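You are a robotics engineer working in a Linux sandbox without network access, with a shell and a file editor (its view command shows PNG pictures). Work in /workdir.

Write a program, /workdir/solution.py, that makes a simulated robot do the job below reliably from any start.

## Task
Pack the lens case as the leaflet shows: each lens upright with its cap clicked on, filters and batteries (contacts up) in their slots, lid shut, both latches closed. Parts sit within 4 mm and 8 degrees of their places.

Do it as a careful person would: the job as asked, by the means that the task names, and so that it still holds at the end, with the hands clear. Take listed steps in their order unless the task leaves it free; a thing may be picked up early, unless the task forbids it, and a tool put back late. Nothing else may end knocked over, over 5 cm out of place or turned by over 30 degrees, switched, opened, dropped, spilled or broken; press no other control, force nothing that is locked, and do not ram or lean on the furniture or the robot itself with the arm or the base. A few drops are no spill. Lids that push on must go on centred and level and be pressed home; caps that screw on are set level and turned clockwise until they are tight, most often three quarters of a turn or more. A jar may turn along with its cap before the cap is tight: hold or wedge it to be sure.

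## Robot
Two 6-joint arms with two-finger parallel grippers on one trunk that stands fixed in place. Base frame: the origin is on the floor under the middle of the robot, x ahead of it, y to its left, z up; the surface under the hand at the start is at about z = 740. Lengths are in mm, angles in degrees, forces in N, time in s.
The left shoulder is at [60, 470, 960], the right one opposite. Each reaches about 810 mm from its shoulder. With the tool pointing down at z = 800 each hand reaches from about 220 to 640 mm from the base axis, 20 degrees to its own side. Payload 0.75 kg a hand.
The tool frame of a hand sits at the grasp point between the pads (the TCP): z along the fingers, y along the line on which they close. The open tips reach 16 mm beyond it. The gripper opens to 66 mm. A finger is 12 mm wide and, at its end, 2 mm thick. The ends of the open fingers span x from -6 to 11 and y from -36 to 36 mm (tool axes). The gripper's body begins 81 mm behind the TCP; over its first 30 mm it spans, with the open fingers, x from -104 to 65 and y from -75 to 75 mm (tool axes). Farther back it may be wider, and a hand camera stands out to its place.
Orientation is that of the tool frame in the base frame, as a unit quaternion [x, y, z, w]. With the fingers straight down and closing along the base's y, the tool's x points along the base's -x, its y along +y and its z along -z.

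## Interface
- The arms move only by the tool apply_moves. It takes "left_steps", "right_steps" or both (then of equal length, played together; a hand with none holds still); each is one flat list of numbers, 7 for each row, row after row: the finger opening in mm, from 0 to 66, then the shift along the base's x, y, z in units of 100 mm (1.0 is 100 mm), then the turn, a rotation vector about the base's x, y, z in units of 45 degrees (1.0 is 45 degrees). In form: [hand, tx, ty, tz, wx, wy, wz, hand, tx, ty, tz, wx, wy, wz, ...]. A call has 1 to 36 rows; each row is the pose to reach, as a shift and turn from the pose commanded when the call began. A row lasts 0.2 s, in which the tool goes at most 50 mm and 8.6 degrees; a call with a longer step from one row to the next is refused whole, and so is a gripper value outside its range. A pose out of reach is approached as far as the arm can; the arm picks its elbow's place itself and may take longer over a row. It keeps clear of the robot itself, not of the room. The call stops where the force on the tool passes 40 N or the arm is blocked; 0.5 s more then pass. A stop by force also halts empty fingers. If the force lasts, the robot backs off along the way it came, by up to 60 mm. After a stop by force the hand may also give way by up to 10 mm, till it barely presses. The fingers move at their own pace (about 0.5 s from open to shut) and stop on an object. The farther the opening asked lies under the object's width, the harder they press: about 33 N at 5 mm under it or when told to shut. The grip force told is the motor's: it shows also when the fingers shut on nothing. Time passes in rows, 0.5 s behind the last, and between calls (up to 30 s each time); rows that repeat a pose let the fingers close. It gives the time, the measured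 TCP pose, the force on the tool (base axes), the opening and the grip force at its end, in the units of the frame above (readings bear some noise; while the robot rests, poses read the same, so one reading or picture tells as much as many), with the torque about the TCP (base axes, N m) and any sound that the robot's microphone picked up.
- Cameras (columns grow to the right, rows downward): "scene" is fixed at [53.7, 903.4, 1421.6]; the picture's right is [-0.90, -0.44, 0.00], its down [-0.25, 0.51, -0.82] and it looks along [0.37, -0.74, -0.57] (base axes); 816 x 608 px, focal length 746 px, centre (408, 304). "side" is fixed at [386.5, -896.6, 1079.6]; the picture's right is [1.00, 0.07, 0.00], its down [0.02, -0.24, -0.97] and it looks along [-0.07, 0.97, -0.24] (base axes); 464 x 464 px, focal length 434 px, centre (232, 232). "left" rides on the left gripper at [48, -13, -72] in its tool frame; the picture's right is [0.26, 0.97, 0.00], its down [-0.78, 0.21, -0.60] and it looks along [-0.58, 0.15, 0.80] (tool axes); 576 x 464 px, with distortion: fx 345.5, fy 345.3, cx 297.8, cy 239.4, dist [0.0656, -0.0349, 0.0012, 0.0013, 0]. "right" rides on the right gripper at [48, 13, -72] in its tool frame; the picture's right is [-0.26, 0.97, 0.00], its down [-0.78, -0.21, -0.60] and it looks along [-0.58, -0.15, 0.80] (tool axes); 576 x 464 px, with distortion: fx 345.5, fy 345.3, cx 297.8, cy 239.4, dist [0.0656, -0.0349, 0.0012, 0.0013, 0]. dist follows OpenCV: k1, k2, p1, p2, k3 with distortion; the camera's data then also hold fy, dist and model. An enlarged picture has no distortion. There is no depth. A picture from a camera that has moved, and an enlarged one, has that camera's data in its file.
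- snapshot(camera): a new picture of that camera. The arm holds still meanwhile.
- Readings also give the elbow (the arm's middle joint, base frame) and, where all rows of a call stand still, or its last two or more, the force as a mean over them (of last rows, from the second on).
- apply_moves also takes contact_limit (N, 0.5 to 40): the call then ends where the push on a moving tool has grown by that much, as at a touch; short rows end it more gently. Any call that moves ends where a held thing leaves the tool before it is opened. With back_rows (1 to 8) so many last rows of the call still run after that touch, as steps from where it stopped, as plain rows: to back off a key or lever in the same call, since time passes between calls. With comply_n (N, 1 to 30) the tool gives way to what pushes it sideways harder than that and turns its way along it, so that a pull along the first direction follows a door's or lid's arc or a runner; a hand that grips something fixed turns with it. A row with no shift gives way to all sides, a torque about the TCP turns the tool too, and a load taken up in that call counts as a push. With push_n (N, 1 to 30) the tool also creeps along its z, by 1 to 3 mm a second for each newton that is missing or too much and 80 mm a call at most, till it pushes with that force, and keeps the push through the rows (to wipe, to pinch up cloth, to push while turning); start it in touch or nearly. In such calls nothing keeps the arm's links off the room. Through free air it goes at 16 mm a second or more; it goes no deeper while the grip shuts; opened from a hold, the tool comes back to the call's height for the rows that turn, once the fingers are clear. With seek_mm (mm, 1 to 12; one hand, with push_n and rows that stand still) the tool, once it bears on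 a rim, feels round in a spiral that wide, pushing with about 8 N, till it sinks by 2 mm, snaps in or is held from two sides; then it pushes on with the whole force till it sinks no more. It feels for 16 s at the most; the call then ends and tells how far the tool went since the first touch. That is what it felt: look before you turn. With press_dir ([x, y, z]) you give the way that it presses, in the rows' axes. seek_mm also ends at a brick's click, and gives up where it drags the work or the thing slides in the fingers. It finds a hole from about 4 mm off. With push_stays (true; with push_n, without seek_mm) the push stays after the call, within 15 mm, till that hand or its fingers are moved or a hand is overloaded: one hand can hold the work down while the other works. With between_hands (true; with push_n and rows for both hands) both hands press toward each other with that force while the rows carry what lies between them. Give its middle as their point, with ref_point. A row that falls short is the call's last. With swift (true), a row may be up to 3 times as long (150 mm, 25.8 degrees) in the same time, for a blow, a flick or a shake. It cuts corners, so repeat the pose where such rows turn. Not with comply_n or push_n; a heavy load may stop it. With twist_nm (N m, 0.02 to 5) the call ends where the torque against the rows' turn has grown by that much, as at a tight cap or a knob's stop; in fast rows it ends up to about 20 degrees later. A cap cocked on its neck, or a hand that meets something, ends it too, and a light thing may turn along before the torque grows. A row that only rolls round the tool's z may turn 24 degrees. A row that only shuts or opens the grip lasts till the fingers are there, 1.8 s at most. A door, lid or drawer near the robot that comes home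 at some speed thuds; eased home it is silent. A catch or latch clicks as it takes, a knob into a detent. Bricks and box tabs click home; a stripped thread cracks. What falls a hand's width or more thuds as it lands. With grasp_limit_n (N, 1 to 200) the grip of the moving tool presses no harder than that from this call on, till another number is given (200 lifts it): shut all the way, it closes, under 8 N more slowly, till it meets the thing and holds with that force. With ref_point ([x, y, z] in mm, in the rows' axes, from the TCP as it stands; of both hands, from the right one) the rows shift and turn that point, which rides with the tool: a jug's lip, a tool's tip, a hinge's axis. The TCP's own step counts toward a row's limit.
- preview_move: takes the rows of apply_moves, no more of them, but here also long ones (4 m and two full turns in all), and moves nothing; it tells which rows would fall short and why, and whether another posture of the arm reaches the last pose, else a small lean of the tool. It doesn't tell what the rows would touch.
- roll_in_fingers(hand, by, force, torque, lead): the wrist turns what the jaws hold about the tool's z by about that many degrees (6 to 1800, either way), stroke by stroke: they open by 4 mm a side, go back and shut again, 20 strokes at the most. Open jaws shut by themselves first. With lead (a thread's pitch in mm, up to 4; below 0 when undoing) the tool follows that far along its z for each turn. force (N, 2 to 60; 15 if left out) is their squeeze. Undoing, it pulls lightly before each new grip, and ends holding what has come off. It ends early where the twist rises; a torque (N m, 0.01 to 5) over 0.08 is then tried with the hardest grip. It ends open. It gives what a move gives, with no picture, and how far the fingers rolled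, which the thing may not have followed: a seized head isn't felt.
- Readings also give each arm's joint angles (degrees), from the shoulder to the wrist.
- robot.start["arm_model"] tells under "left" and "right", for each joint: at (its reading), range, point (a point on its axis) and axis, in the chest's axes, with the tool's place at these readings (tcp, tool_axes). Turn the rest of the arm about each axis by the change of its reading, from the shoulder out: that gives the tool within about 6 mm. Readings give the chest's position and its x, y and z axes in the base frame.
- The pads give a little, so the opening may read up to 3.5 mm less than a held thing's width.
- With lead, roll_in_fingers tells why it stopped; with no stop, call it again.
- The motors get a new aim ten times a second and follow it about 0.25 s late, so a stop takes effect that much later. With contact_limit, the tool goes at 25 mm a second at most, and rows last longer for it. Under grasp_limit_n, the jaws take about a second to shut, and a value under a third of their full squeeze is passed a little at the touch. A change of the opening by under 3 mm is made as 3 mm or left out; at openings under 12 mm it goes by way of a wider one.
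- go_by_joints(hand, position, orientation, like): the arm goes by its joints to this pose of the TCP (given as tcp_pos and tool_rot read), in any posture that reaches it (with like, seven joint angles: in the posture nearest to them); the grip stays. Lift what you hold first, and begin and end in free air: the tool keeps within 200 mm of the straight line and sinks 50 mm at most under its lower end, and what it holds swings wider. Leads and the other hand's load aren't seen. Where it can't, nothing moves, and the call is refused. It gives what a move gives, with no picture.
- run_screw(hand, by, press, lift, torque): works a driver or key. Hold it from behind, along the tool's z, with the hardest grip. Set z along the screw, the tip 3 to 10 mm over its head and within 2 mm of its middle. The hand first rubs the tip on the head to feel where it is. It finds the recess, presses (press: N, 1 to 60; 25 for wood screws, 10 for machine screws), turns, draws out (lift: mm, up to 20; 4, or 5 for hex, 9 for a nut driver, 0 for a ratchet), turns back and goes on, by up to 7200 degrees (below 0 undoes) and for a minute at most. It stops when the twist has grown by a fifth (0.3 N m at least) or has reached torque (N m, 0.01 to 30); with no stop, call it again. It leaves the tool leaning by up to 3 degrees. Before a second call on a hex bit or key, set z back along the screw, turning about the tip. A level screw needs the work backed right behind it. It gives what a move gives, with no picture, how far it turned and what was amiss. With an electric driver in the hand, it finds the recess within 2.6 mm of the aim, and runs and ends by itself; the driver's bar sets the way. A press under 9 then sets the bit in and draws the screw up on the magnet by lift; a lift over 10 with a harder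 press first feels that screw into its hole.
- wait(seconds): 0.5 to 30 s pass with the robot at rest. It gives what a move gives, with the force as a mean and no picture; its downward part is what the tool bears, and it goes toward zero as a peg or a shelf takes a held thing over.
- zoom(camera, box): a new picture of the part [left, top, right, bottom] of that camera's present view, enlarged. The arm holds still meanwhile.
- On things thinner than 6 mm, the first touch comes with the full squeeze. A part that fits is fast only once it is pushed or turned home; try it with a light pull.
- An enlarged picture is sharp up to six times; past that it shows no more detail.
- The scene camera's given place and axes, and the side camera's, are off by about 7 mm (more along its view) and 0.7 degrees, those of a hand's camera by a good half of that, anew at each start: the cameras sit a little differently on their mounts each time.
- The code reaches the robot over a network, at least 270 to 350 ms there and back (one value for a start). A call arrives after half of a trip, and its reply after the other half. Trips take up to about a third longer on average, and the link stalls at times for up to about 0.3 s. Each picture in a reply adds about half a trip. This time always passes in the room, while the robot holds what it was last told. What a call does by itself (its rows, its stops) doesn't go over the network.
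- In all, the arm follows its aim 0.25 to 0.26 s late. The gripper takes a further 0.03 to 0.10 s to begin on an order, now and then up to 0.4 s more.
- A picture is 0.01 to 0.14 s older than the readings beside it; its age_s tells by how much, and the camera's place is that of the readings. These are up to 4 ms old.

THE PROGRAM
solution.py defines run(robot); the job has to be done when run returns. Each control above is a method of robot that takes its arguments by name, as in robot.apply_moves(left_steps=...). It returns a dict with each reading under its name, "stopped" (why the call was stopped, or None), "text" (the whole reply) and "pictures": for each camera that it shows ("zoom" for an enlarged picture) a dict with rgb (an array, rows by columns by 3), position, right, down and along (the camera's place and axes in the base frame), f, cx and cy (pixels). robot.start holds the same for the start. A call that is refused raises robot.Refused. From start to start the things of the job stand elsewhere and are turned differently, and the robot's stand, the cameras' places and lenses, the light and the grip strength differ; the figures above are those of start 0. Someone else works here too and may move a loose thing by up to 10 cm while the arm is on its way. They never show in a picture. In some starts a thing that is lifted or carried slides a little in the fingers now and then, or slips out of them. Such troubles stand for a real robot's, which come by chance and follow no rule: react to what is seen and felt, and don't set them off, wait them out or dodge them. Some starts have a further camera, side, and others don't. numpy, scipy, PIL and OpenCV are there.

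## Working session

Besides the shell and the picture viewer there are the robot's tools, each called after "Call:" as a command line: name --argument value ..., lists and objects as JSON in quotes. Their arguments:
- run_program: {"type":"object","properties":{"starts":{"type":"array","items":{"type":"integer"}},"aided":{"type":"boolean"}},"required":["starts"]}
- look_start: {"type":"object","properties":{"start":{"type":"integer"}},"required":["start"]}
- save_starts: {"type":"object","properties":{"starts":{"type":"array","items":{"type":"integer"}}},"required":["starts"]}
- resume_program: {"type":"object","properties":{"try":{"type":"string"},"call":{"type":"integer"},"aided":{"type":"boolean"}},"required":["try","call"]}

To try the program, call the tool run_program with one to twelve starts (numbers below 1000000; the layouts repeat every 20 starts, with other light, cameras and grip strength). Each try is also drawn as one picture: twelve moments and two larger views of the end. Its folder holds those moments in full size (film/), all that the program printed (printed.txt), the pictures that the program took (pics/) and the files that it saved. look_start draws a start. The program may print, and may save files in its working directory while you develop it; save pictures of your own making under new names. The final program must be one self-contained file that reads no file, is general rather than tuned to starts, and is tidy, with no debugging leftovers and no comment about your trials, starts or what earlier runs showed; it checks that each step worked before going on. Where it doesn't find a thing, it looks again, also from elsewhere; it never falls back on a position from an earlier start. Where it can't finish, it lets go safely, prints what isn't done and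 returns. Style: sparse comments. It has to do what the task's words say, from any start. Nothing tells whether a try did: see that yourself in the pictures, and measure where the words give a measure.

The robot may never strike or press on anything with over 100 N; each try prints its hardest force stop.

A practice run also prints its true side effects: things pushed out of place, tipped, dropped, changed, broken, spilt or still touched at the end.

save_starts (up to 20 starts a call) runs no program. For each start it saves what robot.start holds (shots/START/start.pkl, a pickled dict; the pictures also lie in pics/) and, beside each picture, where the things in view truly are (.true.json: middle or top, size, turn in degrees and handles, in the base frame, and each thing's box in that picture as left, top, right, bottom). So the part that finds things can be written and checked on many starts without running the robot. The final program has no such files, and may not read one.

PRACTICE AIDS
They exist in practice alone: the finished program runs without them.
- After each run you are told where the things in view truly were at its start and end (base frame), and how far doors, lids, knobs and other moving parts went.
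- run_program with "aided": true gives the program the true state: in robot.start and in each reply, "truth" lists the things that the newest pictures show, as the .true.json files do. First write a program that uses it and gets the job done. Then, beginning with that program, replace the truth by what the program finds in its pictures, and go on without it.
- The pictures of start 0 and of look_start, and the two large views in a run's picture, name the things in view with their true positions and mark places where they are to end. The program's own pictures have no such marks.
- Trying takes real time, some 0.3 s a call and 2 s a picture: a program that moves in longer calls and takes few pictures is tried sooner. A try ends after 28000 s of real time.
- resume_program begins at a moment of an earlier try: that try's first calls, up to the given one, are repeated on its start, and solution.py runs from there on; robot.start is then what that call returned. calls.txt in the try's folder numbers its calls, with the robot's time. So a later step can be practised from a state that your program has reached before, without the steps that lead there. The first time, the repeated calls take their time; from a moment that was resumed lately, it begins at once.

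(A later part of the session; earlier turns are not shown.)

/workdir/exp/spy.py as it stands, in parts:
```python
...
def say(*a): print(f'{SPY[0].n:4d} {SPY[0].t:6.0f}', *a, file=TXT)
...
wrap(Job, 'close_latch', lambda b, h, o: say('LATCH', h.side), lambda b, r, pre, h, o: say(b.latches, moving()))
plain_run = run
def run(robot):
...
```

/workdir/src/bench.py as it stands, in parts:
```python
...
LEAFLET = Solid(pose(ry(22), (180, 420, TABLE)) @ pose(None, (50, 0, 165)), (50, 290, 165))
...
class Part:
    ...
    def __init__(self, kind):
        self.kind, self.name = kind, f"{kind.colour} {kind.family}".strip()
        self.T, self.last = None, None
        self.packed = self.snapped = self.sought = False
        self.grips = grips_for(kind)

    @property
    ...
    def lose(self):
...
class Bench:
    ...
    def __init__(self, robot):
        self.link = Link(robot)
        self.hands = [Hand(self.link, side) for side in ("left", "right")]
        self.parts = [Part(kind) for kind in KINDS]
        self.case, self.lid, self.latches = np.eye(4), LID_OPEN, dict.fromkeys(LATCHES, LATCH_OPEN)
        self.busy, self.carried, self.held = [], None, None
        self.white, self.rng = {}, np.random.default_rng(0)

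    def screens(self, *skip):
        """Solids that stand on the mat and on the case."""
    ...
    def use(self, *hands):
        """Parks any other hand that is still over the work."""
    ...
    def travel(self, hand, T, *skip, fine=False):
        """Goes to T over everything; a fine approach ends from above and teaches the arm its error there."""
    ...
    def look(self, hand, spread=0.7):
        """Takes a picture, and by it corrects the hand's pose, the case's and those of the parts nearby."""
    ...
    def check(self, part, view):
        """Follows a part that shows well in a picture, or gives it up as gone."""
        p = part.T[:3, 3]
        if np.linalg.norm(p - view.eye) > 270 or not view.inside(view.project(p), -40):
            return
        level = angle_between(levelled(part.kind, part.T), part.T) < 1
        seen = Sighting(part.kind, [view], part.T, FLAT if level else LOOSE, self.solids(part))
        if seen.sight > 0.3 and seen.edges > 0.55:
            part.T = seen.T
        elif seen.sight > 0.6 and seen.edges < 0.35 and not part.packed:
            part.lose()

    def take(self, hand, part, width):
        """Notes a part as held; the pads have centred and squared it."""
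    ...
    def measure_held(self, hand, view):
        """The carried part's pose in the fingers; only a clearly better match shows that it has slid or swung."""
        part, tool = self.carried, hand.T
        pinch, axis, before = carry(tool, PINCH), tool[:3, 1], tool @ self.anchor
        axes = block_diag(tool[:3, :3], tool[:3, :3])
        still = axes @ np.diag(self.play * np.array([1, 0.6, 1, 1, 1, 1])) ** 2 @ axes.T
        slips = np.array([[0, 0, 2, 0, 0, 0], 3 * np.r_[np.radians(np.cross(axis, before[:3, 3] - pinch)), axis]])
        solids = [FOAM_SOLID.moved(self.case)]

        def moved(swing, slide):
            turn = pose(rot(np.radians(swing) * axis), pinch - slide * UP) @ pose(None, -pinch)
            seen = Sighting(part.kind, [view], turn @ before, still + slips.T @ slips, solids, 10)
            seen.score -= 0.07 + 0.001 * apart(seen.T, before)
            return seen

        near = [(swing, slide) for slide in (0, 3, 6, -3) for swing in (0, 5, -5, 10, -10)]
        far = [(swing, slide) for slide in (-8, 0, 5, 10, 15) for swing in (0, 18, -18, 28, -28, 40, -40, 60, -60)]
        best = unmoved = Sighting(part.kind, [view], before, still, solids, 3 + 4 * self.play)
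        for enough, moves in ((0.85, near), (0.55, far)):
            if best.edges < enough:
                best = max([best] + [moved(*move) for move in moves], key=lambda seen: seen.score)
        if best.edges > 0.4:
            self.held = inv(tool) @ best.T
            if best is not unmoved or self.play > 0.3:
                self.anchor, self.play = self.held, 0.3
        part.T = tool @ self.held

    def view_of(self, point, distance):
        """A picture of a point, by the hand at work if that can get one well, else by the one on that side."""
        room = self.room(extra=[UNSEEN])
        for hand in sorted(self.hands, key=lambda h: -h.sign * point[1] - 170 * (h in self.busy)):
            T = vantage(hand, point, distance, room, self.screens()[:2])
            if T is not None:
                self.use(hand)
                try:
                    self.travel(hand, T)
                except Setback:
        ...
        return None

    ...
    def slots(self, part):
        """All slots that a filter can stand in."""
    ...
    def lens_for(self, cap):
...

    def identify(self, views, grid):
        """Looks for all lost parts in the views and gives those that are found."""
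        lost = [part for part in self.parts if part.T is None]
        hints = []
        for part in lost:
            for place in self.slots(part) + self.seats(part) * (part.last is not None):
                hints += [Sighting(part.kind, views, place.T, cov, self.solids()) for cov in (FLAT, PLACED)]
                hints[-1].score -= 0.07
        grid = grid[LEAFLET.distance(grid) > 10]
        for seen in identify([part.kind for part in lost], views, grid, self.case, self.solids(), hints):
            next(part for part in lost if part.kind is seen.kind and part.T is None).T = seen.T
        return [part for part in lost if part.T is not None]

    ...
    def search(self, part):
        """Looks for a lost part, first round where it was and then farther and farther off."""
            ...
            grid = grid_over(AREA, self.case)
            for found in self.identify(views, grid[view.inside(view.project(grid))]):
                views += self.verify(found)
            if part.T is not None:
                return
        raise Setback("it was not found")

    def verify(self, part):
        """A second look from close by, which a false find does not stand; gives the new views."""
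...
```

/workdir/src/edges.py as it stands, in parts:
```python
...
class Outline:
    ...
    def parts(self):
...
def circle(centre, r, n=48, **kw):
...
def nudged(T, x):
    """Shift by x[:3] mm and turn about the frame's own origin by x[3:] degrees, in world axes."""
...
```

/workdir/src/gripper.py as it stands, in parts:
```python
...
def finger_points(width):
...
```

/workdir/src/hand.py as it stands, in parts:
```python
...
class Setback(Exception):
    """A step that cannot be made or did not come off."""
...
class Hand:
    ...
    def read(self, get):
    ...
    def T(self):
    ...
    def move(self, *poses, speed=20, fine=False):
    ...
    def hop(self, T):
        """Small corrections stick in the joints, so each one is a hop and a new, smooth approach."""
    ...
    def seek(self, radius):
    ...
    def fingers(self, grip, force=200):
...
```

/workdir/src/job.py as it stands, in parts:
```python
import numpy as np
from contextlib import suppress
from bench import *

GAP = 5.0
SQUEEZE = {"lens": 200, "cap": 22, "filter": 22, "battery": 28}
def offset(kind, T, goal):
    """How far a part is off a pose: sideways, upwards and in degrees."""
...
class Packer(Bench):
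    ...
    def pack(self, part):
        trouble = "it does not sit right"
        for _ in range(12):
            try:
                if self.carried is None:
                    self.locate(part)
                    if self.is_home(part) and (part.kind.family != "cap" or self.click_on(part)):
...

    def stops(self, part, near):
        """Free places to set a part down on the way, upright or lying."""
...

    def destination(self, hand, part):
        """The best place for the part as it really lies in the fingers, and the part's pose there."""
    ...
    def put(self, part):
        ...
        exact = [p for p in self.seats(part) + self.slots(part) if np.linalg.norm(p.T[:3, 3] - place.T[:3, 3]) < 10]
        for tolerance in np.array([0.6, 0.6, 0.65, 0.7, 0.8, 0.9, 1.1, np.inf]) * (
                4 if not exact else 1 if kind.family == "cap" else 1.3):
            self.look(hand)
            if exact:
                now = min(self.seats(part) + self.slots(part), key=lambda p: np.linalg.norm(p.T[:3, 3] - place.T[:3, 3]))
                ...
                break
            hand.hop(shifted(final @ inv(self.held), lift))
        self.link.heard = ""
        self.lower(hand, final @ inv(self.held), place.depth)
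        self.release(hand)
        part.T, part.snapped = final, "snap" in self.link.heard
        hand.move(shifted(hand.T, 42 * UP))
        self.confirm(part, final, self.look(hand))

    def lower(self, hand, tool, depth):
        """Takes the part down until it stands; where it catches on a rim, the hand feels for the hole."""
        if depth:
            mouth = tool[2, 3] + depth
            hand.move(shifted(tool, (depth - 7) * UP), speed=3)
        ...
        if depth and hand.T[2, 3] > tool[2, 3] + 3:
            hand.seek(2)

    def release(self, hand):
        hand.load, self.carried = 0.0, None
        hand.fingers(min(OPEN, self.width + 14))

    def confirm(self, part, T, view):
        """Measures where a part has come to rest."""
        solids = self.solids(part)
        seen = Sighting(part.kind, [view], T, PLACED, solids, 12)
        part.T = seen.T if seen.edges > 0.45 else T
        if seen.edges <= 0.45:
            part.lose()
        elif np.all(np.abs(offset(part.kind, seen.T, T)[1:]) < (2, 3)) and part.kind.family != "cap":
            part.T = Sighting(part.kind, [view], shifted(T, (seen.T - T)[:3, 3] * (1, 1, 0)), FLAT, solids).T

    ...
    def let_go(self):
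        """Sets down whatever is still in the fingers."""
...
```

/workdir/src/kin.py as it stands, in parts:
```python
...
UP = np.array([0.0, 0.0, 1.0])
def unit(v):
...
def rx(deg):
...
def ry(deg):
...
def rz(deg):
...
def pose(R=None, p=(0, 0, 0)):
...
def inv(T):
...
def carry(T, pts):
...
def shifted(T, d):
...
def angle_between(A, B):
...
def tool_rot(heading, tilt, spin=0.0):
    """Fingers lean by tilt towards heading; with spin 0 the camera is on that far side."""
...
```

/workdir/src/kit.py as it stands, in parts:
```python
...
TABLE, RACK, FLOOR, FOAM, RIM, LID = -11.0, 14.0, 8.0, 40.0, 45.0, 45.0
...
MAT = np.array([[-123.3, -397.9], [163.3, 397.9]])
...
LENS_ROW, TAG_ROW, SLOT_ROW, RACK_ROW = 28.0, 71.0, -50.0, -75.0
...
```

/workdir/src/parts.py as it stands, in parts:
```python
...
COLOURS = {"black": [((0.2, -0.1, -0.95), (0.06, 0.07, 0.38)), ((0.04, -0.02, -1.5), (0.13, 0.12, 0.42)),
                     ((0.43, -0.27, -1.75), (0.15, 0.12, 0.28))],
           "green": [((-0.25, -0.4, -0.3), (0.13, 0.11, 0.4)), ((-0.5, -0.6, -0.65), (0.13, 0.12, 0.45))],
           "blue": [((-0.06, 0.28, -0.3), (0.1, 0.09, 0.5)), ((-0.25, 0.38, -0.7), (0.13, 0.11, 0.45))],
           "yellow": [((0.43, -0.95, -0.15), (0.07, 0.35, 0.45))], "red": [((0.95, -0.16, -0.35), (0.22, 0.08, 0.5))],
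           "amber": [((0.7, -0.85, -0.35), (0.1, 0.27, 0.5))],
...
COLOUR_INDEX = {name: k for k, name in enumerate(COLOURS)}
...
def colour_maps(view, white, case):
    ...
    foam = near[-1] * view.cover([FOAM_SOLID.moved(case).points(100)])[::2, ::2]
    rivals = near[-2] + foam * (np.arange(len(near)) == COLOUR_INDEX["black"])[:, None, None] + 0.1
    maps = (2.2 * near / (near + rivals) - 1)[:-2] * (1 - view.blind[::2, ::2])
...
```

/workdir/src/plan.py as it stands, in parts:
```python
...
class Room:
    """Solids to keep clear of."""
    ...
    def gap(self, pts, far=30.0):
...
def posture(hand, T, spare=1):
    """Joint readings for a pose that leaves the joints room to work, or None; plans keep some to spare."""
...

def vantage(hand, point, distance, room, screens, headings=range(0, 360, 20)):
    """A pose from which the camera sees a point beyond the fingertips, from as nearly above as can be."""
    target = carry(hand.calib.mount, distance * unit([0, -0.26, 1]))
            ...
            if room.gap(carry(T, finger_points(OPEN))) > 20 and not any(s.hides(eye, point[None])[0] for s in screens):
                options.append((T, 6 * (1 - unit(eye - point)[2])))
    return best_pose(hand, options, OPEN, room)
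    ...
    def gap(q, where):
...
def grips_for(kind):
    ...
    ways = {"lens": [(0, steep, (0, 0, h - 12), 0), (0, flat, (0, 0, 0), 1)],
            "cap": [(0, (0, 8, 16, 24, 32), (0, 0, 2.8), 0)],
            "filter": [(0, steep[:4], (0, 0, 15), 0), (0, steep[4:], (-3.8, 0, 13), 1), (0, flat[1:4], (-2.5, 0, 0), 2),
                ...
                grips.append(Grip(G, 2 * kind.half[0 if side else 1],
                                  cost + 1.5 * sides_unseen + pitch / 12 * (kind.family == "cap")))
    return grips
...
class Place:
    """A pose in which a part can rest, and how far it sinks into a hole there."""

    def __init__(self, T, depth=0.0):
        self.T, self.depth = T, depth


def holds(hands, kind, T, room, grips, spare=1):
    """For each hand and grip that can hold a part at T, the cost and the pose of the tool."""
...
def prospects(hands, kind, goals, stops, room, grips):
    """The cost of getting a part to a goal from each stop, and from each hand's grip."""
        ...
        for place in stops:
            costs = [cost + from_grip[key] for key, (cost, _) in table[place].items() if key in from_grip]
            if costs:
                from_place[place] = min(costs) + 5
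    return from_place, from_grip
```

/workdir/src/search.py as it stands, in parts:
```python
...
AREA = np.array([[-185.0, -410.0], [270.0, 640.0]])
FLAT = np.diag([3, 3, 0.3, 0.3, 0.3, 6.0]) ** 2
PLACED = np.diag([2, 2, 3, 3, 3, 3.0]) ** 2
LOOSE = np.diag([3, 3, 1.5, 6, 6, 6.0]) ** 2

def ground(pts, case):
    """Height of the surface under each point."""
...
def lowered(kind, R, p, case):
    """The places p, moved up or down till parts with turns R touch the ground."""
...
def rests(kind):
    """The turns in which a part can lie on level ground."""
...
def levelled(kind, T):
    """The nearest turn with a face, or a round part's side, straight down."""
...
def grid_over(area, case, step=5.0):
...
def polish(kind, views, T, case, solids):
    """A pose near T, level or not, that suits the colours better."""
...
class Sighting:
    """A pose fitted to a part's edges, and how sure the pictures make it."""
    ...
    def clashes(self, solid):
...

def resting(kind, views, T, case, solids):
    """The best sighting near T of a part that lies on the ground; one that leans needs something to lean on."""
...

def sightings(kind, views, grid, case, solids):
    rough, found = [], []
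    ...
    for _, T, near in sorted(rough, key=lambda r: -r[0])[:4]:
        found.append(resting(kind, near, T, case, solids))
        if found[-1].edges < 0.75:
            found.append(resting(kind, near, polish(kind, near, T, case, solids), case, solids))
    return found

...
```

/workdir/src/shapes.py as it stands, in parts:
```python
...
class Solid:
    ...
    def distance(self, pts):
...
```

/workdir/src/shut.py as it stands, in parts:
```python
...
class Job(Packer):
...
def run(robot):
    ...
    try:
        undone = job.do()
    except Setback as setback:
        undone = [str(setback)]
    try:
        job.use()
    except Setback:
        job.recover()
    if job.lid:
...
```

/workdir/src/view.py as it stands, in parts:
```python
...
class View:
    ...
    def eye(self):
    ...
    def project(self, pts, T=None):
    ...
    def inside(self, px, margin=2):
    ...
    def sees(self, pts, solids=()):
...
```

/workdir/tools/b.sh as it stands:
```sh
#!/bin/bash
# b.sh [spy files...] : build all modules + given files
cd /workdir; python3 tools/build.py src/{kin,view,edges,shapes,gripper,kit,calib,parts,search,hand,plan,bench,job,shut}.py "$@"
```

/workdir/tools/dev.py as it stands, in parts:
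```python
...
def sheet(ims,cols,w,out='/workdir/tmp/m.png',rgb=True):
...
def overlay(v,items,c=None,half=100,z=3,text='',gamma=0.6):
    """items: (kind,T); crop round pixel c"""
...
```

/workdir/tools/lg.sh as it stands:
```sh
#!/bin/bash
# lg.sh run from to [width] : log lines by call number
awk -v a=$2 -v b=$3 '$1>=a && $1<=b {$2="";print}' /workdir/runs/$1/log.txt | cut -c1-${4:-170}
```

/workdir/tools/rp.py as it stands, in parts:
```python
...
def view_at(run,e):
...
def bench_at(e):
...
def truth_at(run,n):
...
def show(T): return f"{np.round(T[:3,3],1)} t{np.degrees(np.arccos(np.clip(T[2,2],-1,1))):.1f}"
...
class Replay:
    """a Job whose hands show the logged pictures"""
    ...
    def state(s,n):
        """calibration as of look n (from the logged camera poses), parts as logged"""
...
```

View /workdir/tmp/m.png

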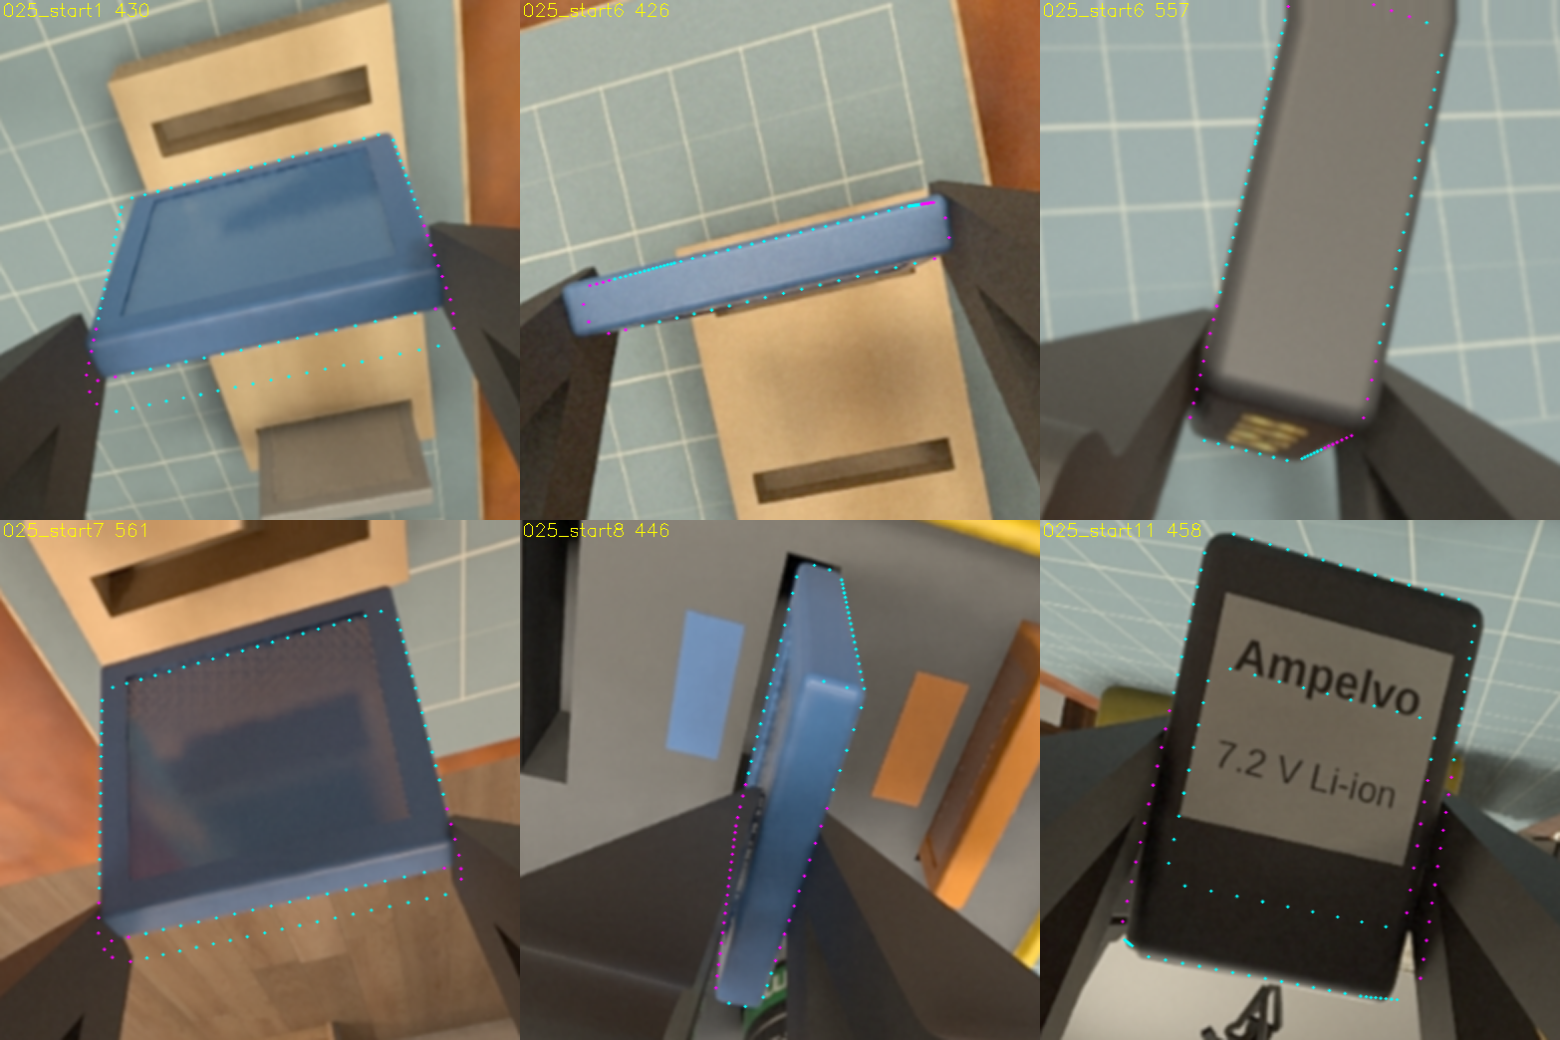

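```bash
cd /workdir && grep "identify battery" runs/025_start11/log.txt | head -2 | cut -c1-120; tools/lg.sh 025_start11 405 530 150 | grep -v "hop miss\|look\|fingers\|press\|plan " | head -50
```

```text
  36     80   identify battery [39.9, 375.9, 28.0] t0.1 true [40.0, 376.0, 28.0] t0
  36     80   identify battery [-172.8, 220.1, -0.5] t90.0 true [-171.0, 221.0, -1.0] t90
408  SEEK [-50.2, 24.0, 86.5]
409  !! the right tool went since the first touch: [-1.8, -0.7, -0.5]
410  sought [-52.2, 23.2, 60.5]
415  confirm e0.82 off [0.5, -0.9, 1.5] grey filter [-51.2, 27.5, 32.9] t0.1 true [-51.0, 27.0, 33.0] t0
415  DONE grey filter [-51.2, 27.5, 32.9] t0.1 true [-51.0, 27.0, 33.0] t0
415  PACK battery [40.1, 375.6, 27.9] t0.8 true [40.0, 376.0, 28.0] t0
415  pick battery [40.1, 375.6, 27.9] t0.8 true [40.0, 376.0, 28.0] t0
417  travel r [-80.0, -420.0, 260.0] h0 t10 s180 miss [3.0, 0.2, 3.8] cpu 0.0
419  travel l [43.8, 375.1, 98.4] h-76 t1 s180 miss [-0.6, -0.2, -1.6] cpu 0.0
426  put at [-50.5, -40.3, 36.0] [-0.0, -0.0, 1.0] depth 32.0
427  travel l [-50.5, -37.2, 110.0] h-60 t0 s0 miss [-0.1, 0.1, 0.6] cpu 0.2
444  confirm e0.91 off [0.8, -0.3, 1.9] battery [-50.9, -39.6, 35.9] t0.1 true [-51.0, -40.0, 36.0] t0
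444  DONE battery [-50.9, -39.6, 35.9] t0.1 true [-51.0, -40.0, 36.0] t0
444  PACK battery [-171.0, 222.4, -1.2] t89.8 true [-171.0, 221.0, -1.0] t90
444  pick battery [-171.0, 222.4, -1.2] t89.8 true [-171.0, 221.0, -1.0] t90
446  travel l [-162.7, 226.8, 96.5] h-152 t30 s0 miss [0.1, 0.1, -1.2] cpu 0.0
455  put at [61.7, 357.1, 28.0] [0.0, -0.0, 1.0] depth 0.0
457  travel l [63.8, 364.0, 53.8] h-109 t59 s180 miss [2.2, 0.2, 2.3] cpu 0.1
465  confirm e0.29 off [1.2, 1.0, 4.2] battery None true [63.0, 364.0, 28.0] t180
465  search battery None true [63.0, 364.0, 28.0] t180 [ 61.7 357.1 28. ]
466  travel l [67.2, 384.7, 198.6] h20 t15 s0 miss [0.4, 2.4, -0.3] cpu 0.0
467  identify battery [63.0, 363.4, 28.0] t179.8 true [63.0, 364.0, 28.0] t180
468  travel l [55.1, 371.4, 152.2] h20 t15 s0 miss [1.1, 1.9, -1.4] cpu 0.0
469  pick battery [63.1, 363.5, 27.9] t179.8 true [63.0, 364.0, 28.0] t180
471  travel l [65.7, 371.6, 97.7] h-108 t60 s180 miss [-0.8, -0.4, -0.4] cpu 0.0
478  put at [61.7, 357.1, 10.5] [0.3, 1.0, -0.0] depth 0.0
479  travel l [58.9, 347.9, 36.7] h76 t31 s0 miss [1.1, 0.3, 0.6] cpu 0.2
487  confirm e0.88 off [0.7, 0.0, 2.4] battery [62.4, 357.4, 10.3] t90.0 true [62.0, 357.0, 10.0] t90
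487  pick battery [62.4, 357.4, 10.3] t90.0 true [62.0, 357.0, 10.0] t90
490  travel l [70.4, 382.5, 95.4] h-108 t37 s0 miss [-0.2, 0.2, 0.2] cpu 0.0
499  put at [-43.3, 297.1, 28.0] [-0.0, -0.0, 1.0] depth 0.0
500  travel l [-41.1, 290.1, 70.3] h107 t54 s180 miss [1.4, -0.4, 1.7] cpu 0.2
508  confirm e0.94 off [2.0, 0.0, 1.6] battery [-44.5, 299.3, 28.0] t0.4 true [-44.0, 299.0, 28.0] t0
508  pick battery [-44.5, 299.3, 28.0] t0.4 true [-44.0, 299.0, 28.0] t0
510  travel l [-44.4, 299.1, 100.1] h108 t20 s180 miss [-0.5, 1.0, -1.1] cpu 0.0
523  put at [-50.1, -101.4, 36.0] [-0.0, -0.0, 1.0] depth 32.0
525  travel l [-50.3, -103.2, 110.2] h-88 t20 s180 miss [-0.6, -0.4, 1.4] cpu 0.2
```

```bash
cd /workdir && python3 - <<'EOF'
def sub(f,a,b,n=1):
    s=open(f).read();assert a in s,(f,a);open(f,'w').write(s.replace(a,b,n))
# --- colours
sub('src/parts.py','''    rivals = near[-2] + foam * (np.arange(len(near)) == COLOUR_INDEX["black"])[:, None, None] + 0.1''',
'''    rivals = near[-2] + foam * np.isin(list(COLOURS), ("black", "grey"))[:, None, None] + 0.1''')
# --- search
s=open('src/search.py').read()
a=s.index('def resting');b=s.index('def sightings')
s=s[:a]+'''def either_way(kind, views, T, cov, solids, reach=8.0):
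    """A sighting near T; a battery may prove to have its contacts at the other end."""
    seen = Sighting(kind, views, T, cov, solids, reach)
    if kind.family == "battery":
        other = Sighting(kind, views, T @ pose(rx(180)), cov, solids, reach)
        if other.score > seen.score + 0.06:
            return other
    return seen


def precarious(kind, T, case, solids):
    """How unlikely it is that a part stays leaning in this pose."""
    hull = carry(T, kind.hull)
    heights = ground(hull, case)
    gaps = hull[:, 2] - heights
    props = np.any([np.abs(s.distance(hull)) < 3 for s in solids], 0)
    footing = (hull[props | (gaps < 3.5)] - T[:3, 3]) @ circle((0, 0, 0), 1, 12).P.T
    falls = footing.max(0, initial=-99).min() < -5 or np.ptp(heights) == 0 and not props.any()
    return 0.07 + 0.3 * falls + 0.04 * np.clip(abs(gaps.min()) - 2.5, 0, 4 if props.any() else 20)


def resting(kind, views, T, case, solids):
    """The best sighting near T of a part that lies on the ground, level or leaning."""
    loose = either_way(kind, views, T, LOOSE, solids)
    loose.score -= precarious(kind, loose.T, case, solids)
    options = [loose]
    for near in (T, loose.T):
        R = levelled(kind, near)
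        p = lowered(kind, R, near[:3, 3], case)
        if abs(p[2] - near[2, 3]) < 6:
            options.append(either_way(kind, views, pose(R, p), FLAT, solids))
    for option in options:
        option.score -= 0.2 * (abs(option.T[2, 0]) < 0.5 if kind.family == "filter" else option.T[2, 2] < -0.5)
    return max(options, key=lambda s: s.score)


'''+s[b:]
a=s.index('def identify')
s=s[:a]+'''def identify(kinds, views, grid, case, solids, hints, errors):
    """Sightings of as many of the kinds as can be found; the surest come first and rule out their places.

    Errors are pairs of a kind and a place where it was taken to be and was not.
    """
    def merit(s):
        return s.score - 0.12 * sum(kind is s.kind and np.linalg.norm(p - s.T[:3, 3]) < 35 for kind, p in errors)

    left, found, solids = list(kinds), [], list(solids)
    while left:
        pool = [s for kind in dict.fromkeys(left) for s in sightings(kind, views, grid, case, solids)] + hints
        pool = [s for s in pool if s.kind in left and not any(s.clashes(f.solid) for f in found)]
        bar = max(Sighting.SURE, max(map(merit, pool), default=0) - 0.35)
        before = len(found)
        for s in sorted(pool, key=merit, reverse=True):
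            if merit(s) >= bar and s.kind in left and not any(s.clashes(f.solid) for f in found):
                found.append(s)
                solids.append(s.solid)
                left.remove(s.kind)
        if len(found) == before:
            break
    return found
'''
open('src/search.py','w').write(s)
# --- bench
f='src/bench.py'
sub(f,'''        self.T, self.last = None, None
''','''        self.T, self.last, self.match = None, None, 0.0
''')
sub(f,'''        self.grips = grips_for(kind)
''','''        self.grips, self.failed = grips_for(kind), []
''')
sub(f,'''        self.white, self.rng = {}, np.random.default_rng(0)''','''        self.white, self.errors, self.rng = {}, [], np.random.default_rng(0)''')
sub(f,'''        seen = Sighting(part.kind, [view], part.T, FLAT if level else LOOSE, self.solids(part))
        if seen.sight''','''        seen = either_way(part.kind, [view], part.T, FLAT if level else LOOSE, self.solids(part))
        part.match = seen.edges
        if seen.sight''')
sub(f,'''        best = unmoved = Sighting(part.kind, [view], before, still, solids, 3 + 4 * self.play)''',
'''        best = unmoved = either_way(part.kind, [view], before, still, solids, 3 + 4 * self.play)''')
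sub(f,'''            if best is not unmoved or self.play > 0.3:''','''            if best is not unmoved or self.play > 0.3 or angle_between(best.T, before) > 90:''')
sub(f,'''        hints = []
        for part in lost:
            for place in self.slots(part) + self.seats(part) * (part.last is not None):
                hints += [Sighting(part.kind, views, place.T, cov, self.solids()) for cov in (FLAT, PLACED)]
                hints[-1].score -= 0.07
        grid = grid[LEAFLET.distance(grid) > 10]
        for seen in identify([part.kind for part in lost], views, grid, self.case, self.solids(), hints):
''','''        hints = [seen for part in lost for seen in self.in_holes(part, views)]
        grid = grid[LEAFLET.distance(grid) > 10]
        for seen in identify([part.kind for part in lost], views, grid, self.case, self.solids(), hints, self.errors):
''')
sub(f,'''    def identify(self, views, grid):''','''    def in_holes(self, part, views):
        """Sightings of a part in the slots and seats, and stuck in the one by which it was lost."""
        found = []
        for place in self.slots(part) + self.seats(part) * (part.last is not None):
            found.append(either_way(part.kind, views, place.T, FLAT, self.solids()))
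            found[-1].score += 0.08
            if part.last is not None and np.linalg.norm((place.T[:3, 3] - part.last)[:2]) < 15:
                for rise in np.arange(0, place.depth + 7, 6):
                    found.append(Sighting(part.kind, views, shifted(place.T, rise * UP), STUCK, self.solids(), 14))
        return found

    def identify(self, views, grid):''')
sub('src/search.py','''LOOSE = np.diag''','''STUCK = np.diag([3, 3, 3, 8, 8, 5.0]) ** 2
LOOSE = np.diag''')
sub(f,'''            for found in self.identify(views, grid[view.inside(view.project(grid))]):
                views += self.verify(found)
''','''            for found in self.identify(views, grid[view.inside(view.project(grid))]):
                if found.T is not None:
                    views += self.verify(found, views[-1])
''')
a=open(f).read();i=a.index('    def verify')
open(f,'w').write(a[:i]+'''    def verify(self, part, first):
        """A second look, close by and from another side, which a false find does not stand; gives the new views."""
        T, part.T = part.T, None
        view = self.view_of(T[:3, 3], 215, first.eye)
        if view is None:
            part.T = T
            return []
        both = [first, view]
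        seen = [either_way(part.kind, both, T, cov, self.solids()) for cov in (FLAT, STUCK)]
        best = seen[1] if seen[1].score > seen[0].score + 0.07 else seen[0]
        close = Sighting(part.kind, [view], best.T, FLAT / 100, self.solids(), 3)
        if close.sight < 0.25 or close.edges > 0.55:
            part.T = best.T
        else:
            self.errors.append((part.kind, T[:3, 3]))
        return [view]
''')
sub(f,'''    def view_of(self, point, distance):''','''    def view_of(self, point, distance, other_eye=None):''')
sub(f,'''            T = vantage(hand, point, distance, room, self.screens()[:2])''','''            T = vantage(hand, point, distance, room, self.screens()[:2], other_eye=other_eye)''')
f='src/plan.py'
sub(f,'''def vantage(hand, point, distance, room, screens, headings=range(0, 360, 20)):
    """A pose from which the camera sees a point beyond the fingertips, from as nearly above as can be."""''',
'''def vantage(hand, point, distance, room, screens, headings=range(0, 360, 20), other_eye=None):
    """A pose from which the camera sees a point beyond the fingertips: from well above, but not as another eye does."""''')
sub(f,'''                options.append((T, 6 * (1 - unit(eye - point)[2])))''','''                ray = unit(eye - point)
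                alike = 0 if other_eye is None else max(0, 0.5 - np.linalg.norm(ray - unit(other_eye - point)))
                options.append((T, 6 * (1 - ray[2]) + 10 * alike))''')
sub(f,'''"cap": [(0, (0, 8, 16, 24, 32), (0, 0, 2.8), 0)],''','''"cap": [(0, range(0, 81, 8), (0, 0, 2.8), 0)],''')
sub(f,'''cost + 1.5 * sides_unseen + pitch''','''cost + (6 if kind.family == "filter" else 2) * sides_unseen + pitch''')
sub(f,'''    """A pose in which a part can rest, and how far it sinks into a hole there."""

    def __init__(self, T, depth=0.0):
        self.T, self.depth = T, depth
''','''    """A pose in which a part can be let go, how far it sinks into a hole there, and the place it then tips into."""

    def __init__(self, T, depth=0.0, rest=None):
        self.T, self.depth, self.rest = T, depth, rest or self
''')
sub(f,'''            costs = [cost + from_grip[key] for key, (cost, _) in table[place].items() if key in from_grip]
            if costs:
                from_place[place] = min(costs) + 5''','''            costs = [cost + from_grip[key] for key, (cost, _) in table[place.rest].items() if key in from_grip]
            if costs:
                from_place[place] = min(costs) + 5 + angle_between(place.T, place.rest.T) / 10''')
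# --- job
f='src/job.py'
s=open(f).read()
a=s.index('    def stops');b=s.index('    def destination')
s=s[:a]+'''    def stops(self, part, near, tilts=()):
        """Free places to set a part down on the way, upright or lying, or at the tilts from which it drops upright."""
        kind, room = part.kind, Room(self.solids(part))
        size = np.sort(kind.half)[-1]
        grid = grid_over(MAT + [[35], [-35]], self.case, 15.0)
        grid = grid[np.argsort(np.linalg.norm(grid - near, axis=1))]
        spots = []
        for p in grid[grid[:, 2] == 0]:
            if len(spots) < 8 and all(np.linalg.norm(p - other) > 65 for other in spots) \\
                    and room.gap(p + np.outer([10, 50, 150], UP), 70) > size + 22:
                spots.append(p)
        turns = {"lens": rests(kind)[0].tolist() + rests(kind)[-1][::2].tolist(), "cap": [np.eye(3)],
                 "filter": rests(kind)[1][::2], "battery": [R for k in (0, -2, -1) for R in rests(kind)[k][::2]]}
        places = [Place(pose(R, p + np.abs(R[2]) @ kind.half * UP)) for p in spots for R in map(np.array, turns[kind.family])]
        for rest, tilt, heading in product(places[:4], tilts, range(0, 360, 45)):
            R = rz(heading) @ ry(tilt) @ rz(-heading)
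            places.append(Place(pose(R, lowered(kind, R, rest.T[:3, 3], self.case)), rest=rest))
        if kind.family == "cap":
            places.append(Place(self.case @ pose(None, (SLOT_ROW, -5, FOAM + kind.half[2]))))
        return places + [slot for slot in self.slots(part) if np.linalg.norm(slot.T[:3, 3] - near) > 5]

    def plan(self, part, options):
        """The cost of the way on from each place and grip, by the plainest stops that any of the options allows."""
        room, seats = self.room(part), self.seats(part)
        if not seats:
            raise Setback("its seat is not ready")
        for tilts in [None, ()] + [(20, 40)] * (part.kind.family == "cap"):
            stops = [] if tilts is None else self.stops(part, part.T[:3, 3], tilts)
            from_place, from_grip = prospects(self.hands, part.kind, seats, stops, room, part.grips)
            if any(key in from_grip for key in options):
                break
        return from_place, from_grip

    def choose_grip(self, part):
        """The best hand and grip to begin with, and the tool's pose; those that have failed come last."""
        for spare in (1, 0):
            options = holds(self.hands, part.kind, part.T, self.room(part), part.grips, spare)
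            if options:
                self.onward, from_grip = self.plan(part, options)
                costs = {key: options[key][0] + from_grip[key] + 2 * (key[0] not in self.busy) + 4 * part.failed.count(key)
                         for key in options if key in from_grip}
                if costs:
                    key = min(costs, key=costs.get)
                    return *key, options[key][1]
        part.lose()
        raise Setback("no hand can bring it to its seat")

    def pick(self, part):
        hand, grip, tool = self.choose_grip(part)
        planned, tries = part.T, len(part.failed)
        part.failed.append((hand, grip))
        tips = carry(tool, finger_points(grip.opening))[:, 2].min()
        hover = carry(planned, part.kind.hull)[:, 2].max() + GAP - tips
        high = max(hover, 82 - tips)
        self.use(hand)
        hand.fingers(grip.opening)
        self.travel(hand, shifted(tool, (high if posture(hand, shifted(tool, (high + 22) * UP)) is not None else hover) * UP),
                    fine=True)
        for tolerance in (1.2, 1.2, 1.5, 1.8, np.inf):
            self.look(hand)
            if part.T is None or part.match < 0.6 - 0.08 * tries:
                self.miss(part, planned, "it is not where it was taken to be")
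            if np.any(np.abs(offset(part.kind, part.T, planned)) > 8):
                raise Setback("it lies otherwise than planned for")
            if any(other.T is None and other.last is not None and not other.sought for other in self.parts):
                raise Setback("something near it has moved")
            grasp = part.T @ inv(planned) @ tool
            miss = hand.T[:3, 3] - grasp[:3, 3] - hover * UP
            if np.hypot(*miss[:2]) < tolerance and abs(miss[2]) < 2.5 * tolerance:
                break
            hand.hop(shifted(grasp, hover * UP))
        hand.move(grasp, speed=8, fine=True)
        if np.linalg.norm(hand.T[:3, 3] - grasp[:3, 3]) > 4.5:
            raise Setback("the fingers did not get round it")
        hand.fingers(0, SQUEEZE[part.kind.family])
        if not -5 < hand.width - grip.width < 2.5:
            self.miss(part, planned, "the fingers did not close on it")
        self.take(hand, part, grip.width)
        hand.move(shifted(hand.T, 50 * UP), speed=12)
        part.failed.pop()
        self.look(hand)

    def miss(self, part, T, why):
        self.errors.append((part.kind, T[:3, 3]))
        part.lose()
        raise Setback(why)

'''+s[b:]
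s=s.replace("from contextlib import suppress\n","from contextlib import suppress\nfrom itertools import product\n")
open(f,'w').write(s)
sub(f,'''        for tolerance in np.array([0.6, 0.6, 0.65, 0.7, 0.8, 0.9, 1.1, np.inf]) * (
                4 if not exact else 1 if kind.family == "cap" else 1.3):
            self.look(hand)
''','''        for tolerance in np.array([0.6, 0.6, 0.65, 0.7, 0.8, 0.9, 1.1, 1.3, 1.5]) * (
                4 if not exact else 1 if kind.family == "cap" else 1.3):
            self.look(hand)
            if angle_between(part.T, final) > 15:
                raise Setback("it has turned in the fingers")
''')
sub(f,'''            hand.hop(shifted(final @ inv(self.held), lift))
        self.link.heard = ""
        self.lower(hand, final @ inv(self.held), place.depth)
        self.release(hand)
        part.T, part.snapped = final, "snap" in self.link.heard
        hand.move(shifted(hand.T, 42 * UP))
        self.confirm(part, final, self.look(hand))
''','''            hand.hop(shifted(final @ inv(self.held), lift))
        else:
            raise Setback("the hand does not come to rest over its place")
        self.link.heard, self.play = "", 2.0
        self.lower(hand, final @ inv(self.held), place.depth)
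        self.release(hand)
        part.T, part.snapped = None, "snap" in self.link.heard
        final = final if place.rest is place else place.rest.T
        part.last, part.sought = final[:3, 3], False
        hand.move(shifted(hand.T, 42 * UP))
        self.confirm(part, final, self.look(hand))
''')
sub(f,'''            hand.seek(2)
''','''            hand.seek(2)
            if hand.T[2, 3] > tool[2, 3] + 4.5:
                hand.load = self.carried.kind.mass
                raise Setback("it has jammed")
''')
sub(f,'''        seen = Sighting(part.kind, [view], T, PLACED, solids, 12)
        part.T = seen.T if seen.edges > 0.45 else T
        if seen.edges <= 0.45:
            part.lose()
        elif np.all(np.abs(offset(part.kind, seen.T, T)[1:]) < (2, 3)) and part.kind.family != "cap":
''','''        seen = either_way(part.kind, [view], T, PLACED, solids, 12)
        if seen.edges < 0.5:
            return
        part.T = seen.T
        if np.all(np.abs(offset(part.kind, seen.T, T)[1:]) < (2, 3)) and part.kind.family != "cap":
''')
sub(f,'''        trouble = "it does not sit right"
        for _ in range(12):
            try:
                if self.carried is None:
''','''        trouble, part.failed = "it does not sit right", []
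        self.errors = [error for error in self.errors if error[0] is not part.kind]
        for _ in range(12):
            try:
                if self.carried is None:
                    if len(part.failed) > 5 or not self.seats(part) and part.kind.family == "cap":
                        break
''')
sub(f,'''        part.lose()
        raise Setback("no hand can bring it to its seat")''','''        part.lose()
        part.failed += [None] * 2
        raise Setback("no hand can bring it to its seat")''')
EOF
grep -h "press \[-0.0, -0.0, -2.5\]" runs/025_start*/log.txt | sed 's/.*off \[\(.*\)\] force.*/\1/' | awk -F, '{print int($3+100.5)-100}' | sort -n | uniq -c | tr '\n' ';'
cat > tmp/b9.py <<'EOF'
exec(open('/workdir/tools/rp.py').read())
for run in sys.argv[1:]:
    R=Replay(run);ns=[n for n in R.L if 17<n<37][-8:];b=R.b;b.errors=[]
    for p in b.parts: p.T=None
    views=[view_at(run,R.L[n]) for n in ns];grid=grid_over(AREA,b.case);t=time.time();sc={}
    import search,bench
    def spy(*a):
        f=search.identify(*a);sc.update({tuple(s.T[:3,3]):s.score for s in f});return f
    bench.identify=spy
    b.identify(views,grid[grid[:,2]<FOAM]);tr=truth_at(run,ns[-1])
    alltr=[t for n in ns for t in truth_at(run,n)];out=[]
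    for p in b.parts:
        if p.T is None: out.append(p.name+' NONE');continue
        t=min((t for t in alltr if t['kind'] is p.kind),key=lambda t:np.linalg.norm(t['p']-p.T[:3,3]))
        d=np.linalg.norm(t['p']-p.T[:3,3]);tl=np.degrees(np.arccos(np.clip(p.T[2,2],-1,1)));dt=abs(tl-t['tilt'])
        if p.kind.family=='filter': dt=0
        if d>1.8 or dt>3 or sc[tuple(p.T[:3,3])]<0.85: out.append(f"{p.name} d{d:.1f} dt{dt:.0f} s{sc[tuple(p.T[:3,3])]:.2f}")
    print(run,out,flush=True)
EOF
python3 tmp/b9.py 025_start0 025_start1 025_start2 025_start5 025_start6 025_start13 & python3 tmp/b9.py 025_start7 025_start8 025_start11 025_start16 025_start17; wait
```

```text
      1 -2;     27 -1;     83 0;     41 1;     13 2;      1 4;      2 5;      1 6;      1 7;      2 8;      1 9;      1 10;      1 12;      1 18;      1 20;      1 21;025_start0 []
025_start7 []
025_start8 []
025_start1 []
025_start2 []
025_start11 ['blue lens d5.0 dt10 s0.74', 'battery d2.1 dt0 s0.77']
025_start16 []
025_start5 []
025_start17 []
025_start6 []
025_start13 []
```

```bash
cd /workdir && grep "identify blue lens" runs/025_start11/log.txt | head -2; cat > tmp/c1.py <<'EOF'
exec(open('/workdir/tools/rp.py').read())
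run='025_start11';R=Replay(run);ns=[n for n in R.L if 17<n<37][-8:];b=R.b
nx=min(n for n in R.L if n>36);T=R.L[nx]['parts'][1];b=bench_at(R.L[nx]);p=b.parts[1]
views=[view_at(run,R.L[n]) for n in ns];sol=b.solids(p);near=[v for v in views if v.sees(T[None,:3,3]+10*UP,sol)[0]]
s=Sighting(p.kind,near,T,LOOSE,sol);print(show(s.T),s.edges,s.colours,s.sight,precarious(p.kind,s.T,b.case,sol),s.T[:3,2])
hull=carry(s.T,p.kind.hull);g=hull[:,2]-ground(hull,b.case);print(hull[g<3.5],g[g<3.5])
for s in sightings(p.kind,views,grid_over(AREA,b.case),b.case,sol): print(show(s.T),s.score,s.edges,s.colours)
sheet([overlay(v,[(p.kind,T)],v.project(T[:3,3]),80,3) for v in near],3,480)
EOF
python3 tmp/c1.py
```

```text
  36     80   identify blue lens [-51.0, 424.4, 21.7] t9.1 true [-49.0, 420.0, 23.0] t19
  81    193   identify blue lens [-127.5, 429.8, 17.0] t0.1 true [-128.0, 430.0, 17.0] t0
[-50.9 423.7  22.2] t10.3 0.5972048200369204 0.4874748454456296 1.6291793313069909 0.08370353321780656 [0.11 0.14 0.98]
[[-29.62 419.46  -8.  ]
 [-30.84 426.96  -8.96]
 [-34.33 433.76  -9.56]
 [-39.74 439.19  -9.75]
 [-46.54 442.72  -9.51]
 [-54.07 443.99  -8.86]
 [-61.59 442.9   -7.87]
 [-61.41 396.77  -1.21]
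 [-53.88 395.5   -1.85]
 [-46.36 396.6   -2.84]
 [-45.75 397.39   2.67]
 [-41.95 428.33  -7.93]
 [-47.96 433.24  -7.98]
 [-33.22 421.67  -7.93]
 [-37.14 431.76  -8.96]
 [-45.56 438.63  -9.03]
 [-56.24 440.44  -8.11]] [ 3.    2.04  1.44  1.25  1.49  2.14  3.13 -1.21 -1.85 -2.84  2.67  3.07  3.02  3.07  2.04  1.97  2.89]
[-50.3 425.5  17. ] t179.9 0.4901806486663262 0.5015212395105605 0.3773188183115315
[-51.  423.8  23.6] t168.8 0.504641058346867 0.5659631745381881 0.41735576761735793
[-49.4 426.8  17.1] t0.1 0.6801507223170709 0.4704141608754498 0.41947312288324207
[-51.  424.4  21.7] t9.1 0.740763728940691 0.581006944661723 0.510920904909773
[-55.  424.7  13.8] t84.8 0.12757824754023345 0.24014481180386119 0.33441308615579823
[-50.2 421.2  20.4] t79.5 0.4604834436363205 0.29914017362517115 0.46268654002229875
[20.1 42.8 64.2] t90.0 0.3048197820333927 0.23181866609029986 0.18290535319773454
[20.1 42.7 64.3] t90.0 0.2951587315874602 0.2241476573800127 0.17741288361722843
```

View /workdir/tmp/m.png

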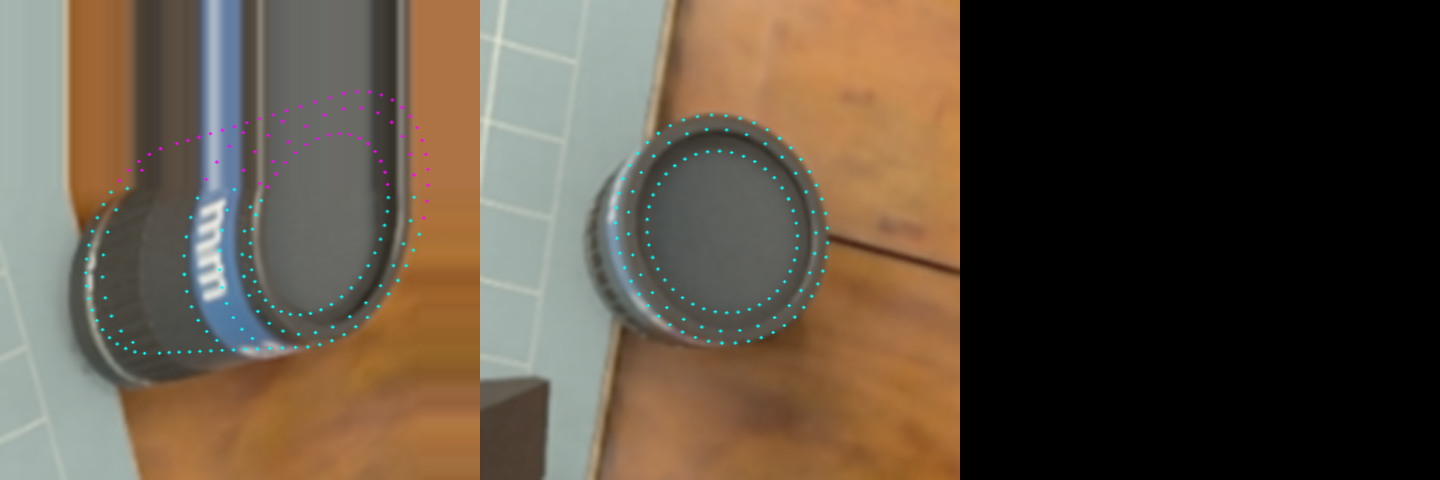

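```bash
cd /workdir && python3 - <<'EOF'
def sub(f,a,b,n=1):
    s=open(f).read();assert a in s,(f,a);open(f,'w').write(s.replace(a,b,n))
f='src/search.py'
sub(f,'''def sightings(kind''','''def shaken(seen, views, case, solids):
    """A doubtful fit may have caught on the wrong edges, so tilts all round it are tried."""
    for _ in range(2):
        if seen.edges < 0.75:
            tilted = [nudged(seen.T, np.r_[0, 0, 0, way]) for way in circle((0, 0, 0), 10, 7).P]
            seen = max([seen] + [resting(seen.kind, views, T, case, solids) for T in tilted], key=lambda s: s.score)
    return seen


def sightings(kind''')
sub(f,'''        found.append(resting(kind, near, T, case, solids))
        if found[-1].edges < 0.75:
            found.append(resting(kind, near, polish(kind, near, T, case, solids), case, solids))
    return found''','''        seen = resting(kind, near, T, case, solids)
        if seen.edges < 0.75:
            seen = max(seen, resting(kind, near, polish(kind, near, T, case, solids), case, solids), key=lambda s: s.score)
        found.append(shaken(seen, near, case, solids) if seen.score > 0.55 else seen)
    return found''')
f='src/bench.py'
sub(f,'''        close = Sighting(''','''        if best.edges < 0.7:
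            best = max(best, shaken(resting(part.kind, both, T, self.case, self.solids()), both, self.case, self.solids()),
                       key=lambda s: s.score)
        close = Sighting(''')
f='src/shut.py'
sub(f,'''    try:
        undone = job.do()
    except Setback as setback:
        undone = [str(setback)]
    try:
        job.use()''','''    try:
        undone = job.do()
    except Exception as trouble:
        undone = [str(trouble)]
    try:
        job.let_go()
        job.use()''')
sub('exp/spy.py','''plain_run = run''','''plain_do = Job.do
def do(self):
    try: return plain_do(self)
    except Exception: say(traceback.format_exc()); raise
Job.do = do
plain_run = run''')
EOF
cat > tmp/c2.py <<'EOF'
exec(open('/workdir/tools/rp.py').read())
for run,n,k in (('025_start7',147,4),('025_start2',846,6),('025_start5',36,6)):
    R=Replay(run);n=max(m for m in R.L if m<=n+1 and R.L[m]['parts'][k] is not None) if n>40 else 40;b=R.state(n);b.carried=None;p=b.parts[k];print(run,n,p.name,show(p.T))
    lens=b.lens_for(p)
    if not lens.packed: lens.T=b.seats(lens)[0].T;lens.packed=True
    t=time.time()
    try:
        h,g,tool=b.choose_grip(p);print(h.side,'pitch',angle_between(g.G,pose(tool_rot(0,0,0))),angle_between(g.G,pose(tool_rot(0,0,180))),'tool',tool[:3,2],time.time()-t)
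        b.carried=p;b.held=inv(g.G);b.width=g.width;pl,fin=b.destination(h,p);print(show(fin),show(pl.rest.T),(fin@g.G)[:3,2])
    except Setback as e: print(e,time.time()-t)
EOF
python3 tmp/b9.py 025_start11 025_start17 & python3 tmp/c2.py; wait
```

```text
025_start7 143 green cap [ 169.  -297.9    4.3] t37.1
right pitch 48.0 180.0 tool [ 0.19  0.   -0.98] 2.7464823722839355
[-50.   -4.9  45.5] t0.0 [-50.   -4.9  45.5] t0.0 [ 0.72  0.19 -0.67]
025_start2 840 yellow cap [ 167.8 -209.8    5.1] t29.9
right pitch 180.0 40.000000000000014 tool [ 0.11  0.32 -0.94] 0.34902334213256836
[ 29.6 -26.1  74.3] t0.0 [ 29.6 -26.1  74.3] t0.0 [ 0.62 -0.17 -0.77]
025_start5 40 yellow cap [ 171.7 -333.1    3. ] t24.3
right pitch 15.999999999999995 180.0 tool [-0.14 -0.   -0.99] 0.27881765365600586
[ 28. -27.  74.] t0.0 [ 28. -27.  74.] t0.0 [ 0.24  0.14 -0.96]
025_start11 ['blue lens d2.1 dt5 s0.86']
025_start17 []
```

```bash
cd /workdir && bash tools/b.sh exp/spy.py && python3 -c "import ast;ast.parse(open('solution.py').read())" && python3 -m pyflakes solution.py 2>/dev/null | head
```

```text
(no output)
```

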